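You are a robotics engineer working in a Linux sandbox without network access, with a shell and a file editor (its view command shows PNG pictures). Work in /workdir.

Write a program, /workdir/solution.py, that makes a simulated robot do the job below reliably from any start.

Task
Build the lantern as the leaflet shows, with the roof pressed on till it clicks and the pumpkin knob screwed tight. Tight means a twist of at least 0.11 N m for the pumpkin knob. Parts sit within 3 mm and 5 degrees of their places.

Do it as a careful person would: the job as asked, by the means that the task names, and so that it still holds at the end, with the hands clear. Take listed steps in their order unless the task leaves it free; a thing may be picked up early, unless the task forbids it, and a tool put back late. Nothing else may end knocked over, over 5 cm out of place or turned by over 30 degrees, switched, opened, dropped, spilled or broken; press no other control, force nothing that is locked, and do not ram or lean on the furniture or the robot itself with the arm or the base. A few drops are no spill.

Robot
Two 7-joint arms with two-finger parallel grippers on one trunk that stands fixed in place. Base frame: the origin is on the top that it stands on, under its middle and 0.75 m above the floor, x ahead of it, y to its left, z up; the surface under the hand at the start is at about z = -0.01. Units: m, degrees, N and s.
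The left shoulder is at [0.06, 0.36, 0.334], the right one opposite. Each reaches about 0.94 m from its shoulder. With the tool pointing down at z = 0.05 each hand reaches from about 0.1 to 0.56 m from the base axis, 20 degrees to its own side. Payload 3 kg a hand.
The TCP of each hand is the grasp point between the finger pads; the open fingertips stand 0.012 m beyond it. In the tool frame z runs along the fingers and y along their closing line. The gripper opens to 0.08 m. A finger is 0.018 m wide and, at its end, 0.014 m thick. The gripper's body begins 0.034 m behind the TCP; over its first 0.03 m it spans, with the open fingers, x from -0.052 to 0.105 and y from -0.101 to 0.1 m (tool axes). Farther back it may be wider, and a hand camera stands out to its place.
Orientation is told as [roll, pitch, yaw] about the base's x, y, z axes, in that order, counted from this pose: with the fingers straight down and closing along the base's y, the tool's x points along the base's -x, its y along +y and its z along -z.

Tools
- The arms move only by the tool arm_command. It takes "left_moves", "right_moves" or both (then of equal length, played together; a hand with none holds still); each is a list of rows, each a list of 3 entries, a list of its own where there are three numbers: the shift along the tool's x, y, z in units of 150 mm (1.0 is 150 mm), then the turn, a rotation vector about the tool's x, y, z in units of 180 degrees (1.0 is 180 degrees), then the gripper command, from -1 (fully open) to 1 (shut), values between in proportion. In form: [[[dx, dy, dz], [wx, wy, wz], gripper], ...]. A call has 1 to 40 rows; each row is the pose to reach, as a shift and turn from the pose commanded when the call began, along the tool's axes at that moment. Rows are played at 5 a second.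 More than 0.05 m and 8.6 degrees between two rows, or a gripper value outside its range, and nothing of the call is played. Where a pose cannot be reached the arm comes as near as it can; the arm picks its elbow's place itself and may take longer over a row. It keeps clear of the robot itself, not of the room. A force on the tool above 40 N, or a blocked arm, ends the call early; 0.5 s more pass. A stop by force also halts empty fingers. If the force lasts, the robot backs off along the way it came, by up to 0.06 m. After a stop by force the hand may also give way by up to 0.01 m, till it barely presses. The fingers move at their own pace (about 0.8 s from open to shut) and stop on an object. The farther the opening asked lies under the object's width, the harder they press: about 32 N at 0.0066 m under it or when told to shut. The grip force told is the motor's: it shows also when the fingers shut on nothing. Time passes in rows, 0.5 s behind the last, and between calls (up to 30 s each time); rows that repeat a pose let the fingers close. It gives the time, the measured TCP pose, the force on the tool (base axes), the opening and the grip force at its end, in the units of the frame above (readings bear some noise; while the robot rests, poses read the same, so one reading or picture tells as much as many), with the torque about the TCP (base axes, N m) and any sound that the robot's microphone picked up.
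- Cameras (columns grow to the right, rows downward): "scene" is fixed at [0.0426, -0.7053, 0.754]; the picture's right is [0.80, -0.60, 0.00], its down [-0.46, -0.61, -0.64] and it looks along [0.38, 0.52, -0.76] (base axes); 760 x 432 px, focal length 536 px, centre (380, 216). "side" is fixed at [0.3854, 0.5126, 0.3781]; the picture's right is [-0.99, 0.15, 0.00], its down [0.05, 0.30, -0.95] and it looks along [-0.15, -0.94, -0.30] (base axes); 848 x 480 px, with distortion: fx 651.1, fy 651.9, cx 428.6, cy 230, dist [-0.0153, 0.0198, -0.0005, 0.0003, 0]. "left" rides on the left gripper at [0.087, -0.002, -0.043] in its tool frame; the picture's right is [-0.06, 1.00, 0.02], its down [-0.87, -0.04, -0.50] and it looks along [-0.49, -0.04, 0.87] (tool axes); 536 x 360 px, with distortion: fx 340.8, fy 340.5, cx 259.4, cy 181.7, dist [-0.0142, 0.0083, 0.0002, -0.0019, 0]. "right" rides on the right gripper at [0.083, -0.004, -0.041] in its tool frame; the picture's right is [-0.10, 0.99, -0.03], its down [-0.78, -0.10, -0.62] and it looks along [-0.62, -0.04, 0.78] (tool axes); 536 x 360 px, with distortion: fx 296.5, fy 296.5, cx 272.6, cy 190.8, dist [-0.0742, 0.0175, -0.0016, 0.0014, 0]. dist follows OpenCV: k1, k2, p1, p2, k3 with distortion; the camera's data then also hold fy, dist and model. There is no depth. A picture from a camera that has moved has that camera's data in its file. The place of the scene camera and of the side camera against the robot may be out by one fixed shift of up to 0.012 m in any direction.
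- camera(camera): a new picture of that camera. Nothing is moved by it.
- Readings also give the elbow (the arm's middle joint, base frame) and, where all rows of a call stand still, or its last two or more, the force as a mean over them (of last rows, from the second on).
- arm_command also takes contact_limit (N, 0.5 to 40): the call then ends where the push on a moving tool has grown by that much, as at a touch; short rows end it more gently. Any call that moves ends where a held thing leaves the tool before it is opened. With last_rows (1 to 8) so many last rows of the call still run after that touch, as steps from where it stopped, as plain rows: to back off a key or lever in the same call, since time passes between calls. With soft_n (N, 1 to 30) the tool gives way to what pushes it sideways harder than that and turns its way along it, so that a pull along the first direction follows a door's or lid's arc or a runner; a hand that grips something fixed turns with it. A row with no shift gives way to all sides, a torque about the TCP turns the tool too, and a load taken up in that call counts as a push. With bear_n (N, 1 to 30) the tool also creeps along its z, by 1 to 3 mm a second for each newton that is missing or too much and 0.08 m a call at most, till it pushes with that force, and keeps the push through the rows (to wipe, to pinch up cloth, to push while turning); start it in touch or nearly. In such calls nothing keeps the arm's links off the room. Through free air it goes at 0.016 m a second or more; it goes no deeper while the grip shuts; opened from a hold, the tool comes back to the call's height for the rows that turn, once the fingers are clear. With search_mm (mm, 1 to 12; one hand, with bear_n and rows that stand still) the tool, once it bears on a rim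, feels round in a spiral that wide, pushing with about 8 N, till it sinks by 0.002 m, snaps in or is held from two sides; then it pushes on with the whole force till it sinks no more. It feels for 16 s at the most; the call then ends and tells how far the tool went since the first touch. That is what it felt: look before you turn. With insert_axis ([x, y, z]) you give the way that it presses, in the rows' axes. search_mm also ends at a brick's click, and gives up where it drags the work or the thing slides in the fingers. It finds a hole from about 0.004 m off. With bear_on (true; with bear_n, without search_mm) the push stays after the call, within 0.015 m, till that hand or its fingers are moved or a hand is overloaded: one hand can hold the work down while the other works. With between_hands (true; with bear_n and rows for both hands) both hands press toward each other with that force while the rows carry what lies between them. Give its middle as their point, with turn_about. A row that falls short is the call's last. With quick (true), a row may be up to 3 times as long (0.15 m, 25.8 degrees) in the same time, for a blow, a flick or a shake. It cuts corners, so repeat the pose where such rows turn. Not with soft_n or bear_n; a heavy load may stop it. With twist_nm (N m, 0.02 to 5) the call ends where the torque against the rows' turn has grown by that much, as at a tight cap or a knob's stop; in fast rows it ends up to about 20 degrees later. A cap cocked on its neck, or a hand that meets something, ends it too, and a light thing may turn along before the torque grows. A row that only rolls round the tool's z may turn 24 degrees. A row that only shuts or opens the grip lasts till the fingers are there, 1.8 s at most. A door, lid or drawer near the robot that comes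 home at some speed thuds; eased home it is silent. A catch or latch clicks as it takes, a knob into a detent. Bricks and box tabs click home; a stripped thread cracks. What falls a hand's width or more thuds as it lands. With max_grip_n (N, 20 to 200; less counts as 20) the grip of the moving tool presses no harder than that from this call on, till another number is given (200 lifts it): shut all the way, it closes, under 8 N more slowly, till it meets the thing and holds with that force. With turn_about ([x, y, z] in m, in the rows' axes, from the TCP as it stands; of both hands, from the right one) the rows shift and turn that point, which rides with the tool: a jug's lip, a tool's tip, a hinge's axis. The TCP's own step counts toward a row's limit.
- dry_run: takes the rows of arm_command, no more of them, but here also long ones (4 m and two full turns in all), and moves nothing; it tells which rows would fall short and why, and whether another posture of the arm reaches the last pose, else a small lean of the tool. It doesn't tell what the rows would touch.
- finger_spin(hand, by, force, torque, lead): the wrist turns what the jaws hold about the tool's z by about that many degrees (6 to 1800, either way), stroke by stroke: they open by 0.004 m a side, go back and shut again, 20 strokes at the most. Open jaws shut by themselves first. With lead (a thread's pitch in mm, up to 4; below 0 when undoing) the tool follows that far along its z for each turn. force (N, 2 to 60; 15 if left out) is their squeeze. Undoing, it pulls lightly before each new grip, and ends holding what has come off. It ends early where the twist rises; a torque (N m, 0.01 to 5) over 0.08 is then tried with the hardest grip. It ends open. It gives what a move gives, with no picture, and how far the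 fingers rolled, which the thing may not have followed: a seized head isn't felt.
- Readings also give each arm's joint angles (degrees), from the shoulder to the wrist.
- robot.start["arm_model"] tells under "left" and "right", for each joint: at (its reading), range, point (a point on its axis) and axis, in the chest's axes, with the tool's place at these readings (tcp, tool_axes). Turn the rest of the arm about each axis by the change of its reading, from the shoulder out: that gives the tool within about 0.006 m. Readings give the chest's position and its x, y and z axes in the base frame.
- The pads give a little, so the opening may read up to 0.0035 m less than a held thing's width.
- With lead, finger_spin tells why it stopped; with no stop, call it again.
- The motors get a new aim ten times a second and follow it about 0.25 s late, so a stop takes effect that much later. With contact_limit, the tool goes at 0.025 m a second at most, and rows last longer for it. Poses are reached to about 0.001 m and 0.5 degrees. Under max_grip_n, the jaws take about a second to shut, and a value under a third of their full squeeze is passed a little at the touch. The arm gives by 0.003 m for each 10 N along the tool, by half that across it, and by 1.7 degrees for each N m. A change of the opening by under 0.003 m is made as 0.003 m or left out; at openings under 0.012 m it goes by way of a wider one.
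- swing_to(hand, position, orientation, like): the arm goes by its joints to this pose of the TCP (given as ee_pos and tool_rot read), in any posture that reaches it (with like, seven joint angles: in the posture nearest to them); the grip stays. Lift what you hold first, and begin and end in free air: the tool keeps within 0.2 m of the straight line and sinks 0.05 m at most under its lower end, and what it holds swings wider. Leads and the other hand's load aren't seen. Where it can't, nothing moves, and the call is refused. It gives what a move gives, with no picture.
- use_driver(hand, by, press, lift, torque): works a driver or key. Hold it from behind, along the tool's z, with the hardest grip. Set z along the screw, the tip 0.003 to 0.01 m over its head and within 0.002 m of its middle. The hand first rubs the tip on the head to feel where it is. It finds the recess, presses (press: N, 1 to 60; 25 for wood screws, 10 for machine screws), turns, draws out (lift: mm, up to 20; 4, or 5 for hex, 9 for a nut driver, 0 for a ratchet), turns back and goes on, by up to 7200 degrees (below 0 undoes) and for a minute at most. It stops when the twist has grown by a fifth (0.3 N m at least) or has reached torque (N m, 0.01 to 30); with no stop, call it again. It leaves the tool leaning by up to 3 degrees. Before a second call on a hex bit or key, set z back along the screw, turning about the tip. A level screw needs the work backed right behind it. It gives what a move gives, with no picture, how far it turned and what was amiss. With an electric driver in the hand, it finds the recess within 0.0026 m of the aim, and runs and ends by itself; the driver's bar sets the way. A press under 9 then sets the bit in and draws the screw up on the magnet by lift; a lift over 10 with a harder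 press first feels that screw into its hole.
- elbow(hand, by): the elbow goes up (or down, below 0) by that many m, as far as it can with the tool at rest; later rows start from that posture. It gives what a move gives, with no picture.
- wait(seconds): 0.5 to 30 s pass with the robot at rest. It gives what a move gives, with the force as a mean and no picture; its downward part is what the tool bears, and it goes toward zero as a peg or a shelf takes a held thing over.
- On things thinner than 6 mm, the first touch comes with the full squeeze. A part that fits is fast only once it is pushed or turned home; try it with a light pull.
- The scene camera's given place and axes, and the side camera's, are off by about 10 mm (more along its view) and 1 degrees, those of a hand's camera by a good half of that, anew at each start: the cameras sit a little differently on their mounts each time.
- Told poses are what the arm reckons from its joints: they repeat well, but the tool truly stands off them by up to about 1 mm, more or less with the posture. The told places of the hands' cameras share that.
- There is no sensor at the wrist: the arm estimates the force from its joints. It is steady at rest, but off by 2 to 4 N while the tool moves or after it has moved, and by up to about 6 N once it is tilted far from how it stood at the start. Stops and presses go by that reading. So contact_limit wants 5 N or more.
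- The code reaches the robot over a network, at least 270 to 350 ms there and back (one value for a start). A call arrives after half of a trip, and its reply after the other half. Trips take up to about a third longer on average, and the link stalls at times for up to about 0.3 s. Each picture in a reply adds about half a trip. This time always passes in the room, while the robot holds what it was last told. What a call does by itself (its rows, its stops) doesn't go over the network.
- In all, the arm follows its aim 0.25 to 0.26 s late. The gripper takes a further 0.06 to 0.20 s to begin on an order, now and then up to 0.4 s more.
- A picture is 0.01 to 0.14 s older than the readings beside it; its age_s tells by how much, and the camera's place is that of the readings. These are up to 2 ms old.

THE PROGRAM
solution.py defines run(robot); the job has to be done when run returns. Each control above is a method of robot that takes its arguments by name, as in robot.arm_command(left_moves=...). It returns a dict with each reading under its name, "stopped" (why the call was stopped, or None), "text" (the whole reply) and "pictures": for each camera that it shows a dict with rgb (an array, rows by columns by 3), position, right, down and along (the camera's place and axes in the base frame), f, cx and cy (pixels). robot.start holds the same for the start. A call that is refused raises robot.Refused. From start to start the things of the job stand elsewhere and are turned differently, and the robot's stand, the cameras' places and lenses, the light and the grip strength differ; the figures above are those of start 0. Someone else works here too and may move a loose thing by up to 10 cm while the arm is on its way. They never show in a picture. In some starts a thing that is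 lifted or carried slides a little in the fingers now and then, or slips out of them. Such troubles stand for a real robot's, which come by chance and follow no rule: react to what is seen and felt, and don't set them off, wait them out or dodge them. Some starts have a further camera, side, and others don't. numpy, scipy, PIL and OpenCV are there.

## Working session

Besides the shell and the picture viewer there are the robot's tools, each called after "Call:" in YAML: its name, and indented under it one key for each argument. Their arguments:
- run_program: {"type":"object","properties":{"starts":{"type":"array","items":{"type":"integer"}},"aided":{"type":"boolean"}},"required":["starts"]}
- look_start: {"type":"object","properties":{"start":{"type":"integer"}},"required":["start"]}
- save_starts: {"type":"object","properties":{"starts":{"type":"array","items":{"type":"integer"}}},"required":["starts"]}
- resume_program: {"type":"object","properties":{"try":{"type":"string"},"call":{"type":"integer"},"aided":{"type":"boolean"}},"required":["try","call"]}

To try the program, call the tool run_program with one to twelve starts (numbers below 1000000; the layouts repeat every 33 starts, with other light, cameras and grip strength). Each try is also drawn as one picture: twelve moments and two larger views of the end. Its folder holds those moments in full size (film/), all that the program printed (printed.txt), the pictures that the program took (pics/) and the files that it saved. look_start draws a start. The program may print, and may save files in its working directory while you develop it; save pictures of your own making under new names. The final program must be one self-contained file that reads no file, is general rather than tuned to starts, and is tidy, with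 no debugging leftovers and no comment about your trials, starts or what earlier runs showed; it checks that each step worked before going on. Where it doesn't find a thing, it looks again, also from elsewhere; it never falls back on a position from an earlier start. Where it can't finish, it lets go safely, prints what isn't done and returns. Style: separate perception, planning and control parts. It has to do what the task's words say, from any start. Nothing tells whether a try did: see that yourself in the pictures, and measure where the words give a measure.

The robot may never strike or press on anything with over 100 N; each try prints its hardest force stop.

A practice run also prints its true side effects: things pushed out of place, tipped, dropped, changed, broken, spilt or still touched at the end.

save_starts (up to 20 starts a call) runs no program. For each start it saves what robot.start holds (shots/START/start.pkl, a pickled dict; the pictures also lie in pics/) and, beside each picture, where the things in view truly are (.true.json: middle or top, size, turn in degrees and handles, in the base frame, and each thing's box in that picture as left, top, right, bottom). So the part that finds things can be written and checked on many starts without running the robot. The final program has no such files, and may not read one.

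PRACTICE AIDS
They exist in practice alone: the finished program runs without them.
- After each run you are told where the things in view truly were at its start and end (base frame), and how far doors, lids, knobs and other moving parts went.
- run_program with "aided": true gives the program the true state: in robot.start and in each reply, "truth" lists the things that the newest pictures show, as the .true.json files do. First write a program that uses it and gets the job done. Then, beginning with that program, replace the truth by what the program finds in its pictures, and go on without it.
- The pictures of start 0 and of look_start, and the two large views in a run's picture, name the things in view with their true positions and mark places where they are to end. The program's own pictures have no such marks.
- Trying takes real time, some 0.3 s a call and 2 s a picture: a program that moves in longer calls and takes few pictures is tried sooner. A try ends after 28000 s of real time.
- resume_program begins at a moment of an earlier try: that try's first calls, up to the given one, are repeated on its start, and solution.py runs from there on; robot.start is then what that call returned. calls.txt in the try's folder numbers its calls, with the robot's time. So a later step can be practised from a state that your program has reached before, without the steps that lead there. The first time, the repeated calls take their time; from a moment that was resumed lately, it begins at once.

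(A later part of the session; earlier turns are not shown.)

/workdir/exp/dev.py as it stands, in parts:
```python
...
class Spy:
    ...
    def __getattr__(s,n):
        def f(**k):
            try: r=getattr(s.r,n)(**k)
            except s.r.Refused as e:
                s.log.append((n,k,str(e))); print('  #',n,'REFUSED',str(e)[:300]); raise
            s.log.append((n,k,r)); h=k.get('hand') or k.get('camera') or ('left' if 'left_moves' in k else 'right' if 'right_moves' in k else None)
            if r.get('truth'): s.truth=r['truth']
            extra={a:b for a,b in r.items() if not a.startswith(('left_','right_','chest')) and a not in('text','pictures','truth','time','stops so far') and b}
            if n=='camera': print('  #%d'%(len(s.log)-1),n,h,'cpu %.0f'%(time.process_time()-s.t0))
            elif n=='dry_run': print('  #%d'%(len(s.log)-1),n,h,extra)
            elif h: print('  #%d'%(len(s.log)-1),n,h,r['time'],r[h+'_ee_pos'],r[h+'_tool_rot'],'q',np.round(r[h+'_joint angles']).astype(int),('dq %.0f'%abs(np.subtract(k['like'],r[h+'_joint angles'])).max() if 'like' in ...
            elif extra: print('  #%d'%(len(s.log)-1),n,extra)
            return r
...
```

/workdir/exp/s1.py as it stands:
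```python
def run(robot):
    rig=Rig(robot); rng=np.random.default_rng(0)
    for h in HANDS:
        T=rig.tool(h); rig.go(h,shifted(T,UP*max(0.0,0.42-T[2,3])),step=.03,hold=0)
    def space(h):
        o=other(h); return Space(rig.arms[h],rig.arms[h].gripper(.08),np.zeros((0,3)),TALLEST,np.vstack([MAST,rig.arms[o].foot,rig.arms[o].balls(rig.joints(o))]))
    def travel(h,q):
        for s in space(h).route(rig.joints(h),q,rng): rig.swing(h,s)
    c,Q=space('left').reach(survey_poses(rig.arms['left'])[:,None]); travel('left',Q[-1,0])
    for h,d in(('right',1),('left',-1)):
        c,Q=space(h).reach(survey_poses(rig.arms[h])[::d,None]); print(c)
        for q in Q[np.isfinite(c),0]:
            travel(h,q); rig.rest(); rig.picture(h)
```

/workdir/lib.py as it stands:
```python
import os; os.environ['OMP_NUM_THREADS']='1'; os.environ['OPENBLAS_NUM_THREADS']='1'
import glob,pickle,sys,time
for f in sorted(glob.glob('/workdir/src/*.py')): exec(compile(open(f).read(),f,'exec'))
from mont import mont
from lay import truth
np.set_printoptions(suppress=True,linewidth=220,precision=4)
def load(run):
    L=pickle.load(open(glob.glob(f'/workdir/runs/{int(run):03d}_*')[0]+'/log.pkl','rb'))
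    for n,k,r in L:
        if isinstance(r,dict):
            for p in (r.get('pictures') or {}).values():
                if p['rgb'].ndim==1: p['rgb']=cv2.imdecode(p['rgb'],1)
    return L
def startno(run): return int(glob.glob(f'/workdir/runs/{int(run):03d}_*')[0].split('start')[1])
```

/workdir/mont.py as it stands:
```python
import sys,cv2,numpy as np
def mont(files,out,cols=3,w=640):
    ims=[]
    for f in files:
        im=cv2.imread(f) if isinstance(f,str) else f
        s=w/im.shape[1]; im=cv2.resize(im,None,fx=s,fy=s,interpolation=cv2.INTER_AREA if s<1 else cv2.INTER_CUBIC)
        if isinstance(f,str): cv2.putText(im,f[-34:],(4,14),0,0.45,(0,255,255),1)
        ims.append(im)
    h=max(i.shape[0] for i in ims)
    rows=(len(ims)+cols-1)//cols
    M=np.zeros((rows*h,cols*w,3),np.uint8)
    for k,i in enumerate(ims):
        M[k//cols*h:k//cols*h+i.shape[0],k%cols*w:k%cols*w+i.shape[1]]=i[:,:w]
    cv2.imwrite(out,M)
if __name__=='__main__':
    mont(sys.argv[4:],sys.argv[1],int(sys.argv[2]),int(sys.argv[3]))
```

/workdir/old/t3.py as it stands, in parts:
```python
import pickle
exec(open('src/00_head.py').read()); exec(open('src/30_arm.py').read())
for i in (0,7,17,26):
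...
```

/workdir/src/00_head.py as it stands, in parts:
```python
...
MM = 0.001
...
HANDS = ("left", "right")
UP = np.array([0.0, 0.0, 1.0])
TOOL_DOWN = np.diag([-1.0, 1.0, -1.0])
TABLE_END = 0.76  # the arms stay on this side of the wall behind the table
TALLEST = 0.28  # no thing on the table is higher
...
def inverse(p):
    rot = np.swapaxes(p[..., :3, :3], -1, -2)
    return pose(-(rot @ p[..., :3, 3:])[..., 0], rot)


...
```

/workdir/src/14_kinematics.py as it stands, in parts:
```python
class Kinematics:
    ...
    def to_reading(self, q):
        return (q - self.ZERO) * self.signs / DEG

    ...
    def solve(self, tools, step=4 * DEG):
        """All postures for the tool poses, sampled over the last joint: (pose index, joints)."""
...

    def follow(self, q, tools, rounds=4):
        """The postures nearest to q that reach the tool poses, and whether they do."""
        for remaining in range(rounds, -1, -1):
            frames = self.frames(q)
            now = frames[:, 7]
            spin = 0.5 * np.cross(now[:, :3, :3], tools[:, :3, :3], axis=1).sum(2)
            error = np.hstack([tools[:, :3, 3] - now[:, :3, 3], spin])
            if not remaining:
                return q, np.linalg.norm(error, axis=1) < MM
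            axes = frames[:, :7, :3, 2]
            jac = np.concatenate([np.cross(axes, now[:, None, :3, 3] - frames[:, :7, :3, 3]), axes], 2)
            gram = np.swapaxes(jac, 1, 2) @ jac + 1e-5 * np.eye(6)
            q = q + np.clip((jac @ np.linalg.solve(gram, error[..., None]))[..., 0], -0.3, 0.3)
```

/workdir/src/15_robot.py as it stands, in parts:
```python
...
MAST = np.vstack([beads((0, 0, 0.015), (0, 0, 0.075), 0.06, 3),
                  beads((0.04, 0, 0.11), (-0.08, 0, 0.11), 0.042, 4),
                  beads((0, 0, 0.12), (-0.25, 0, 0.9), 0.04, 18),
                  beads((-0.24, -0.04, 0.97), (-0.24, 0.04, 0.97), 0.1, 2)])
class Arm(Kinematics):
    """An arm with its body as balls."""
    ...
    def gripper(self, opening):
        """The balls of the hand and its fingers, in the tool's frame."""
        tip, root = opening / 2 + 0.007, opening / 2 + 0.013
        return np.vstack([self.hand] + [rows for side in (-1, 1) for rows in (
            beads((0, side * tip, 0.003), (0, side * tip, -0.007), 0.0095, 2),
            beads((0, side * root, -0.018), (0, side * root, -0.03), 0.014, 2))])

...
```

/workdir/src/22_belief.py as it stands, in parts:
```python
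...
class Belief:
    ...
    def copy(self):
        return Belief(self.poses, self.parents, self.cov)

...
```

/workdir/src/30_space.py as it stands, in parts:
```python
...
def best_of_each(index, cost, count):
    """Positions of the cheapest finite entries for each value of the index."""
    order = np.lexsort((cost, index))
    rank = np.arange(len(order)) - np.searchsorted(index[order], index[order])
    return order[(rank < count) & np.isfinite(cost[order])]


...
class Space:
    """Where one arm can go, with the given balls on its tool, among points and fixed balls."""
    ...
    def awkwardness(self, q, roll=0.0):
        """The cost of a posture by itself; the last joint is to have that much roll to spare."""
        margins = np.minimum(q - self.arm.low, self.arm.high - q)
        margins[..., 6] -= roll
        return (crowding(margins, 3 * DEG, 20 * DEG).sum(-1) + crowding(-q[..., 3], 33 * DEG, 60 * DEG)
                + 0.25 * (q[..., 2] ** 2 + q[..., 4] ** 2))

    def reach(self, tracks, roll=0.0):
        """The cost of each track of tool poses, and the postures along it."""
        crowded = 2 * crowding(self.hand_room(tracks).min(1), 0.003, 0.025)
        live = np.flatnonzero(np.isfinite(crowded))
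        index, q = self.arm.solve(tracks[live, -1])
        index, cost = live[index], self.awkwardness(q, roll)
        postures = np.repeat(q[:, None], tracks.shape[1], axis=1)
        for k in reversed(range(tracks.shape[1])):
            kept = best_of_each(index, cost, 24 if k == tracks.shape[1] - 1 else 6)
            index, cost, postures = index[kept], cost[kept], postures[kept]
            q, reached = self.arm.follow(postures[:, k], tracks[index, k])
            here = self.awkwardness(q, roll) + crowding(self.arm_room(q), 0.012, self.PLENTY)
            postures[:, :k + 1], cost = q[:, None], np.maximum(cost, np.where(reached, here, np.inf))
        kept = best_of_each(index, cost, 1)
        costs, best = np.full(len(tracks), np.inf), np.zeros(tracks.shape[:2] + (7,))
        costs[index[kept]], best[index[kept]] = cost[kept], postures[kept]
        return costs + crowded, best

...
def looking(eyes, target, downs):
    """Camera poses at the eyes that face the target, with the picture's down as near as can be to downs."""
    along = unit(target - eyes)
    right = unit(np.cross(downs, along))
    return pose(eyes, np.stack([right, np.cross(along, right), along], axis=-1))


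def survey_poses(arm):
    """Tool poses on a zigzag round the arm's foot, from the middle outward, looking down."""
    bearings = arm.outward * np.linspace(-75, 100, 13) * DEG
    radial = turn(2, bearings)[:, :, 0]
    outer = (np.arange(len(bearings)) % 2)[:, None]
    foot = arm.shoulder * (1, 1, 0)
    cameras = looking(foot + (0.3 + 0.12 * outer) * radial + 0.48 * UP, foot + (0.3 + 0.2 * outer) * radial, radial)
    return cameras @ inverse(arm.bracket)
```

```bash
cd /workdir && python3 - <<'E'
s=open('src/14_kinematics.py').read()
s=s[:s.index('    def follow')]+'''    def follow(self, q, tools, ease=0):
        """The postures nearest to q that reach the tool poses, and whether they do.

        For the first ease rounds the upper arm and the forearm untwist on the way.
        """
        for remaining in range(4 + ease, -1, -1):
            frames = self.frames(q)
            now = frames[:, 7]
            spin = 0.5 * np.cross(now[:, :3, :3], tools[:, :3, :3], axis=1).sum(2)
            error = np.hstack([tools[:, :3, 3] - now[:, :3, 3], spin])
            if not remaining:
                return q, np.linalg.norm(error, axis=1) < MM
            axes = frames[:, :7, :3, 2]
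            jac = np.concatenate([np.cross(axes, now[:, None, :3, 3] - frames[:, :7, :3, 3]), axes], 2)
            wish = np.clip(-q, -0.3, 0.3) * (0, 0, 1, 0, 1, 0, 0) * (remaining > 4)
            error -= (wish[:, None] @ jac)[:, 0]
            gram = np.swapaxes(jac, 1, 2) @ jac + 1e-5 * np.eye(6)
            q = q + np.clip(wish + (jac @ np.linalg.solve(gram, error[..., None]))[..., 0], -0.4, 0.4)


'''
open('src/14_kinematics.py','w').write(s)
s=open('src/30_space.py').read()
s=s.replace('''        index, cost = live[index], self.awkwardness(q, roll)
''','''        eased = best_of_each(index, self.awkwardness(q, roll), 2)
        q = np.vstack([q, self.arm.follow(q[eased], tracks[live[index[eased]], -1], ease=8)[0]])
        index, cost = live[np.append(index, index[eased])], self.awkwardness(q, roll)
''')
open('src/30_space.py','w').write(s)
E
./mk exp/s1.py exp/dev.py; python3 - <<'E'
from lib import *
for n in (0,26):
    S=pickle.load(open(f'shots/{n}/start.pkl','rb'))
    for h in HANDS:
        a=Arm(h,S); t=time.time()
        c,Q=Space(a,a.gripper(.08),np.zeros((0,3)),TALLEST,MAST).reach(survey_poses(a)[:,None]); print(c.round(2),time.time()-t); print(a.to_reading(Q[[1],0]).round())
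E
```

```text
[0.   0.55 0.   0.52 0.   0.52 0.   0.52 0.   0.54 0.   0.54 0.  ] 0.015140295028686523
[[-42. -42.  79. 102.  30. 105. -27.]]
[0. 0. 0. 0. 0. 0. 0. 0. 0. 0. 0. 0. 0.] 0.01186227798461914
[[ 62.   4.   0. 100.  -1. 105.  -5.]]
[0. 0. 0. 0. 0. 0. 0. 0. 0. 0. 0. 0. 0.] 0.013121604919433594
[[ 59.   4.  -0. 101.  -1. 104.   5.]]
[0. 0. 0. 0. 0. 0. 0. 0. 0. 0. 0. 0. 0.] 0.013774394989013672
[[ 61.   3.   0. 101.  -4. 102.  -0.]]
```

Call:
run_program:
  starts: [0]
  aided: true

```text
start 0: the program ran to its end; ended at 154 s after 97 calls; force stops 0; side effects: none; picture: runs/011_start0/film.png
truly, at the start (base frame, m): lantern frame middle [0.293, -0.24, 0.036], turned -95.0 degrees; battery candle middle [0.054, -0.24, 0.026], turned -137.0 degrees; orange pane middle [0.349, 0.002, 0.035], turned 125.0 degrees; green pane middle [0.273, -0.05, 0.035], turned -55.0 degrees; purple pane middle [0.236, -0.076, 0.035], turned -55.0 degrees; yellow pane middle [0.315, -0.021, 0.035], turned 125.0 degrees; lantern roof middle [0.233, -0.436, 0.021], turned -85.0 degrees; pumpkin knob middle [0.328, -0.361, 0.005], turned -142.0 degrees; lantern leaflet middle [0.586, -0.286, 0.123], turned -97.0 degrees; thumb knob middle [0.406, 0.062, 0.01], turned 81.0 degrees; pane holder middle [0.294, -0.036, -0.001], turned -55.0 degrees; green spider leg middle [0.375, 0.139, 0.023], turned -95.0 degrees; sweet dish middle [0.481, 0.188, 0.005], turned 85.0 degrees; green spider leg middle [0.333, 0.142, 0.023], turned -95.0 degrees
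truly, at the end (base frame, m): lantern frame middle [0.293, -0.24, 0.036], turned -95.0 degrees; battery candle middle [0.054, -0.24, 0.026], turned -137.0 degrees; orange pane middle [0.349, 0.002, 0.035], turned 125.0 degrees; green pane middle [0.273, -0.05, 0.035], turned -55.0 degrees; purple pane middle [0.236, -0.076, 0.035], turned -55.0 degrees; yellow pane middle [0.315, -0.021, 0.035], turned 125.0 degrees; lantern roof middle [0.233, -0.436, 0.021], turned -85.0 degrees; pumpkin knob middle [0.328, -0.361, 0.005], turned -142.0 degrees; skeleton leg middle [0.094, -0.602, 0.035], turned -95.0 degrees; skeleton arm middle [0.173, -0.581, 0.086], turned -95.0 degrees; skeleton leg middle [0.098, -0.554, 0.035], turned -95.0 degrees; skeleton arm middle [0.217, -0.584, 0.086], turned -95.0 degrees; stone tomb middle [0.132, -0.764, 0.08], turned -114.0 degrees; vertebra middle [0.031, -0.75, -0.004], turned -74.0 degrees; green spider leg middle [0.249, 0.149, 0.023], turned -95.0 degrees; vertebra middle [-0.05, -0.64, -0.004], turned -135.0 degrees
```

```bash
cd /workdir && grep -v camera $(ls -d runs/* | tail -1)/printed.txt | cut -c1-200 | head -50; python3 - <<'E'
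from lib import *
L=load(11)
mont([r['pictures'][k['camera']]['rgb'][...,::-1].copy() for n,k,r in L if n=='camera'],'v/a.jpg',5,400)
E
```

```text
  #1 arm_command left 1.9 [0.5892, -0.1191, 0.4193] [0.0, 0.0, 0.0] q [44 32 -3 59  1 88 42]  F [1.6, -0.6, -0.8] -0.02 g 0.08 0.0 {"left joints allow a turn about the tool's z of": [260.0, -80.0]}
  #2 arm_command right 4.0 [0.5724, -0.3604, 0.4204] [0.0, 0.0, 0.0] q [  0  -9   0 116   0  73   0]  F [0.8, -1.1, 0.8] -0.06 g 0.08 0.1 {"right joints allow a turn about the tool's z of": [120.0, -2
  #3 swing_to left 5.4 [0.553, -0.1287, 0.5387] [-19.6, 3.1, 0.2] q [39 22  2 62 16 85 41] dq 1 F [0.5, 1.1, -2.5] 0.05 g 0.08 0.2 
  #4 swing_to left 8.8 [0.5659, 0.4654, 0.4242] [2.6, 18.8, 43.5] q [-17   4   3  98   6  96  28] dq 2 F [1.2, 1.0, -0.7] 0.14 g 0.08 0.1 
  #5 swing_to left 11.6 [0.1471, 0.6318, 0.3366] [21.9, 42.4, 93.7] q [-74 -15   5 134  -4 107  16] dq 3 F [1.0, 0.6, -2.6] 0.06 g 0.08 0.0 
  #6 swing_to left 13.4 [-0.008, 0.7065, 0.3988] [3.0, 29.7, 104.0] q [-97 -17  -3 124  -2 102   4] dq 4 F [0.7, 0.2, -1.5] 0.1 g 0.08 0.0 
[0.     0.0001 0.     0.0001 0.     0.0001 0.     0.0001 0.     0.0001 0.     0.0001 0.    ]
  #7 swing_to right 15.6 [0.3937, -0.094, 0.3958] [0.4, 19.2, 40.9] q [ 36 -11   2 119   0  91  -2] dq 2 F [0.4, -1.6, -2.0] -0.01 g 0.08 0.1 
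  #8 swing_to right 17.7 [0.1374, -0.0299, 0.3971] [2.8, 38.3, 82.6] q [ 74 -13   3 122   0 110  -5] dq 3 F [-0.6, -1.4, -0.9] -0.05 g 0.08 0.0 
  #11 swing_to right 21.3 [0.2849, 0.0556, 0.4046] [1.6, 29.2, 67.3] q [ 65   4  -3 100  -1 105  -5] dq 3 F [0.5, -1.7, -0.4] -0.06 g 0.08 0.0 
  #14 swing_to right 24.9 [0.2893, -0.1102, 0.397] [3.2, 38.4, 53.5] q [ 48 -13   0 122   0 110  -5] dq 0 F [0.8, -1.8, -0.5] -0.07 g 0.08 0.0 
  #17 swing_to right 28.4 [0.4585, -0.1068, 0.4047] [1.5, 29.1, 38.0] q [ 39   4  -7 100  -1 105  -5] dq 7 F [0.6, -2.9, -2.0] -0.05 g 0.08 0.0 
  #20 swing_to right 31.9 [0.3818, -0.2534, 0.3967] [3.1, 38.5, 24.3] q [ 20 -13  -1 122   0 110  -4] dq 1 F [-0.1, -1.5, -0.4] 0.08 g 0.08 0.0 
  #23 swing_to right 35.4 [0.5318, -0.3335, 0.4041] [1.5, 29.5, 8.9] q [ 12   4  -8 100  -1 105  -5] dq 8 F [0.6, -0.8, -0.7] 0.0 g 0.08 0.0 
  #26 swing_to right 38.9 [0.3928, -0.4232, 0.3968] [3.1, 38.4, -4.7] q [-10 -13   0 122   0 110  -5] dq 0 F [1.5, -0.3, -0.7] -0.03 g 0.08 0.1 
  #29 swing_to right 42.6 [0.485, -0.5663, 0.404] [1.6, 29.3, -20.1] q [-17   4  -8 100  -1 105  -5] dq 9 F [2.3, -1.4, -0.1] -0.17 g 0.08 0.0 
  #32 swing_to right 46.1 [0.3193, -0.5782, 0.397] [3.0, 38.6, -34.0] q [-38 -13  -2 122  -1 110  -4] dq 2 F [0.5, -0.7, 1.1] 0.03 g 0.08 0.0 
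  #35 swing_to right 49.8 [0.3306, -0.7473, 0.4049] [1.6, 29.3, -49.4] q [-45   4 -10 100   0 105  -5] dq 10 F [-0.2, -0.9, 0.3] -0.13 g 0.08 0.0 
  #38 swing_to right 53.6 [0.1805, -0.6773, 0.3972] [2.8, 38.5, -63.3] q [-68 -13   0 122  -1 110  -4] dq 0 F [1.1, -0.8, 1.9] -0.03 g 0.08 0.0 
  #41 swing_to right 57.2 [0.1075, -0.8299, 0.4042] [1.4, 29.2, -78.8] q [-74   4 -10 100  -1 105  -5] dq 10 F [1.5, -0.3, 0.3] 0.13 g 0.08 0.1 
  #44 swing_to right 60.9 [0.0108, -0.6954, 0.3967] [3.0, 38.5, -92.5] q [-95 -13  -3 122  -1 110  -4] dq 3 F [-0.4, 0.1, 0.9] -0.13 g 0.08 0.1 
[0.0001 0.5351 0.0001 0.5351 0.0001 0.5246 0.0001 0.5246 0.0001 0.5246 0.0001 0.5455 0.0001]
  #47 swing_to left 64.6 [-0.0083, 0.7067, 0.3984] [3.1, 29.7, 103.9] q [-97 -16  -3 124  -2 102   4] dq 4 F [-1.3, 1.2, -2.3] 0.11 g 0.08 0.0 
  #50 swing_to left 69.3 [0.0038, 0.6846, 0.5813] [6.6, 3.9, 95.6] q [-34 -46 -33 111 -28 115  28] dq 1 F [0.6, -0.4, -1.0] -0.02 g 0.08 0.0 
  #51 swing_to left 72.3 [0.0922, 0.8453, 0.4083] [2.3, 20.4, 89.0] q [ 29 -73 -65  98 -53 126  51] dq 4 F [-0.6, 1.4, -0.1] 0.2 g 0.08 0.0 
  #54 swing_to left 76.5 [0.0905, 0.6907, 0.5777] [6.2, 4.6, 81.4] q [-21 -45 -33 111 -27 114  28] dq 1 F [-1.6, 1.6, -1.0] 0.0 g 0.08 0.1 
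  #55 swing_to left 78.9 [0.1697, 0.696, 0.3989] [2.7, 29.8, 74.5] q [-69 -16  -2 124  -1 102   3] dq 2 F [-1.6, 0.8, -2.3] 0.16 g 0.08 0.1 
  #58 swing_to left 83.6 [0.1676, 0.6682, 0.5835] [6.5, 3.8, 66.4] q [ -7 -46 -31 111 -27 115  27] dq 3 F [1.9, 0.5, -1.3] 0.08 g 0.08 0.0 
  #59 swing_to left 87.2 [0.324, 0.7686, 0.4087] [2.3, 20.2, 59.6] q [ 58 -73 -65  98 -53 126  50] dq 4 F [-0.9, 0.4, -1.0] 0.07 g 0.08 0.1 
  #62 swing_to left 92.5 [0.2485, 0.6355, 0.5758] [6.3, 4.5, 52.2] q [  5 -44 -32 112 -26 113  25] dq 3 F [-1.0, 0.6, 0.7] 0.15 g 0.08 0.0 
  #63 swing_to left 95.7 [0.3199, 0.5999, 0.3991] [2.8, 29.7, 45.1] q [-42 -16   0 124  -1 102   2] dq 0 F [0.3, 0.5, -1.0] 0.08 g 0.08 0.1 
  #66 swing_to left 99.8 [0.3465, 0.5215, 0.5805] [-4.0, 4.9, 37.7] q [-87 -43  30 112  24 112 -19] dq 5 F [1.0, 0.2, -1.4] -0.07 g 0.08 0.1 
  #67 swing_to left 102.4 [0.4896, 0.5877, 0.409] [2.2, 20.6, 30.5] q [-140  -70   67   99   49  122  -44] dq 5 F [0.7, -0.9, -1.8] 0.02 g 0.08 0.1 
  #70 swing_to left 107.2 [0.3861, 0.4512, 0.5687] [-3.0, 6.4, 23.5] q [-72 -41  32 112  22 111 -18] dq 5 F [1.9, 0.2, -0.4] 0.09 g 0.08 0.0 
  #71 swing_to left 109.9 [0.4033, 0.4429, 0.399] [2.9, 29.7, 16.3] q [-13 -17   0 124  -1 102   3] dq 0 F [2.3, 1.0, -0.9] 0.17 g 0.08 0.0 
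  #74 swing_to left 114.1 [0.3876, 0.3605, 0.5812] [-3.8, 4.7, 8.7] q [-59 -44  31 112  24 113 -20] dq 4 F [0.3, 1.5, -1.0] -0.02 g 0.08 0.0 
  #75 swing_to left 116.7 [0.5458, 0.349, 0.4084] [2.4, 20.5, 1.4] q [-111  -70   67   99   49  122  -44] dq 5 F [-1.0, 0.5, -1.8] 0.11 g 0.08 0.0 
  #78 swing_to left 121.3 [0.3885, 0.2803, 0.5701] [-2.9, 5.9, -5.9] q [-49 -44  34 112  24 112 -22] dq 1 F [-0.6, 0.3, -2.1] 0.06 g 0.08 0.0 
  #79 swing_to left 124.2 [0.4007, 0.265, 0.399] [2.8, 29.7, -13.1] q [ 15 -16   1 124  -1 102   2] dq 1 F [1.0, -0.5, -0.4] 0.22 g 0.08 0.0 
  #82 swing_to left 128.5 [0.3481, 0.2011, 0.5801] [-3.8, 4.7, -20.6] q [-34 -46  32 111  26 114 -22] dq 0 F [0.5, 2.4, -1.6] 0.06 g 0.08 0.0 
  #83 swing_to left 130.9 [0.4793, 0.114, 0.4087] [2.2, 20.5, -28.1] q [-83 -73  66  99  51 124 -46] dq 2 F [1.5, -0.1, -1.6] 0.11 g 0.08 0.0 
  #86 swing_to left 135.6 [0.304, 0.1325, 0.5752] [-3.5, 5.4, -35.1] q [-20 -45  33 111  25 113 -22] dq 1 F [1.0, -0.7, 0.2] 0.12 g 0.08 0.1 
  #87 swing_to left 138.5 [0.3109, 0.1106, 0.3988] [3.0, 29.7, -41.9] q [ 45 -17   0 124  -1 102   3] dq 0 F [-0.1, -1.6, 0.4] 0.02 g 0.08 0.0 
  #90 swing_to left 142.6 [0.2849, 0.0445, 0.4987] [0.8, 14.2, -49.0] q [  2 -29  39 113  14 104 -12] dq 1 F [1.2, 0.0, -1.1] 0.0 g 0.08 0.2 
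  #91 swing_to left 144.8 [0.3057, -0.0597, 0.4086] [2.3, 20.2, -57.0] q [-41 -39  80 103  28 104 -25] dq 3 F [-0.5, 1.7, 0.0] 0.03 g 0.08 0.1 
  #94 swing_to left 149.4 [0.2015, -0.0044, 0.4914] [1.2, 14.8, -63.4] q [ 16 -28  40 113  14 103 -11] dq 0 F [2.4, -0.7, 0.5] 0.1 g 0.08 0.1 
  #95 swing_to left 152.0 [0.158, 0.0204, 0.3989] [2.9, 29.6, -71.3] q [ 72 -17   2 124  -1 102   2] dq 2 F [-0.7, 0.3, 0.6] -0.02 g 0.08 0.1 
                                                                                                                                                                                                        
```

View /workdir/v/a.jpg

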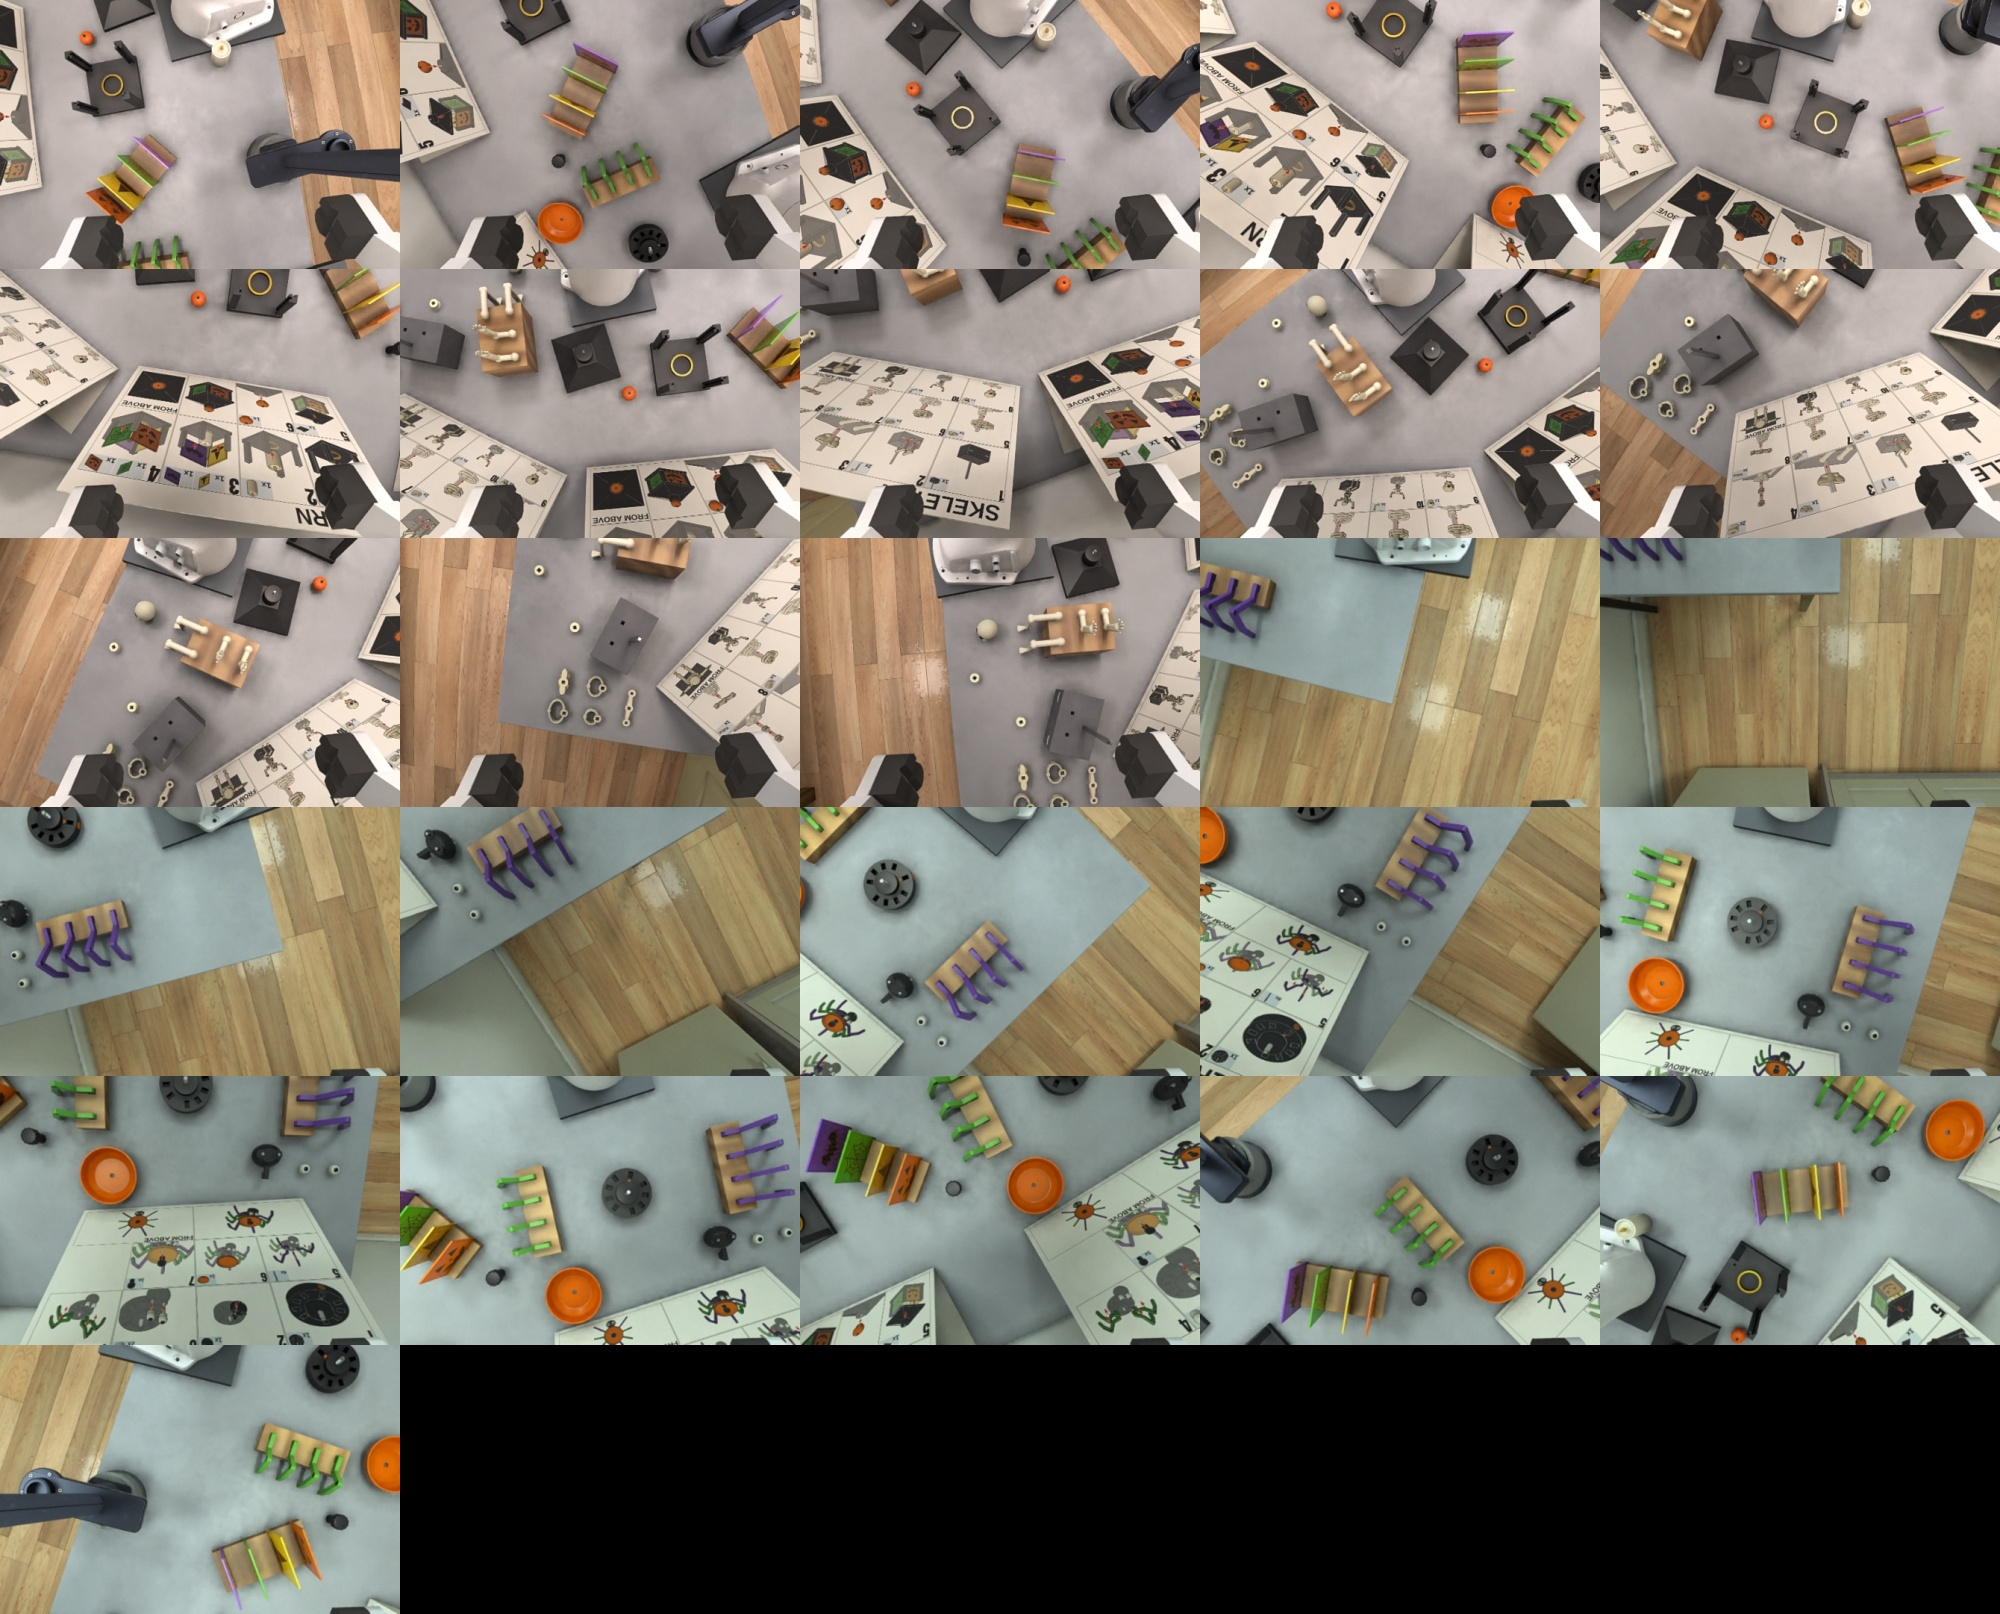

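```bash
cd /workdir && python3 - <<'E'
s=open('src/30_space.py').read()
s=s.replace('''        eased = best_of_each(index, self.awkwardness(q, roll), 2)
        q = np.vstack([q, self.arm.follow(q[eased], tracks[live[index[eased]], -1], ease=8)[0]])
''','''        eased = best_of_each(index, abs(q[:, 4]), 1)
        q = np.vstack([q, self.arm.untwisted(q[eased], tracks[live[index[eased]], -1])])
''')
s=s.replace('''    cameras = looking(foot + (0.3 + 0.12 * outer) * radial + 0.48 * UP, foot + (0.3 + 0.2 * outer) * radial, radial)
    return cameras @ inverse(arm.bracket)
''','''    eyes, targets = foot + (0.3 + 0.12 * outer) * radial + 0.48 * UP, foot + (0.28 + 0.18 * outer) * radial
    over_table = (targets[:, 1] > TABLE_LOW[1]) & (targets[:, 1] < TABLE_HIGH[1])
    return looking(eyes, targets, radial)[over_table] @ inverse(arm.bracket)
''').replace('TABLE_END','TABLE_HIGH[0]').replace('np.linspace(-75, 100, 13)','np.linspace(-75, 93, 13)')
open('src/30_space.py','w').write(s)
s=open('src/14_kinematics.py').read()
s=s.rstrip('\n')+'''

    def untwisted(self, q, tools):
        """Other postures for the same tool poses, with the elbow as upright as it goes."""
        wrists = self.frames(q)[:, 4, :3, 3] - self.shoulder
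        seeds = q * (0, 0, 0, 1, 0, 1, 1)
        seeds[:, 0] = np.arctan2(wrists[:, 1], wrists[:, 0])
        return self.follow(seeds, tools, ease=6)[0]


'''
open('src/14_kinematics.py','w').write(s)
s=open('src/00_head.py').read()
s=s.replace("TABLE_END = 0.76  # the arms stay on this side of the wall behind the table","TABLE_LOW, TABLE_HIGH = np.array([-0.1, -1.0]), np.array([0.76, 0.5])  # the work area")
open('src/00_head.py','w').write(s)
s=open('exp/dev.py').read()
s=s.replace("('left_','right_','chest')","('left_','right_','chest','left joints','right joints')")
open('exp/dev.py','w').write(s)
E
./mk exp/s1.py exp/dev.py; python3 - <<'E'
from lib import *
w=0
for n in range(33):
    S=pickle.load(open(f'shots/{n}/start.pkl','rb'))
    for h in HANDS:
        a=Arm(h,S); t=time.time()
        c,Q=Space(a,a.gripper(.08),np.zeros((0,3)),TALLEST,MAST).reach(survey_poses(a)[:,None]); w=max(w,c.max())
print(w)
E
```

```text
0.00206775535214151
```

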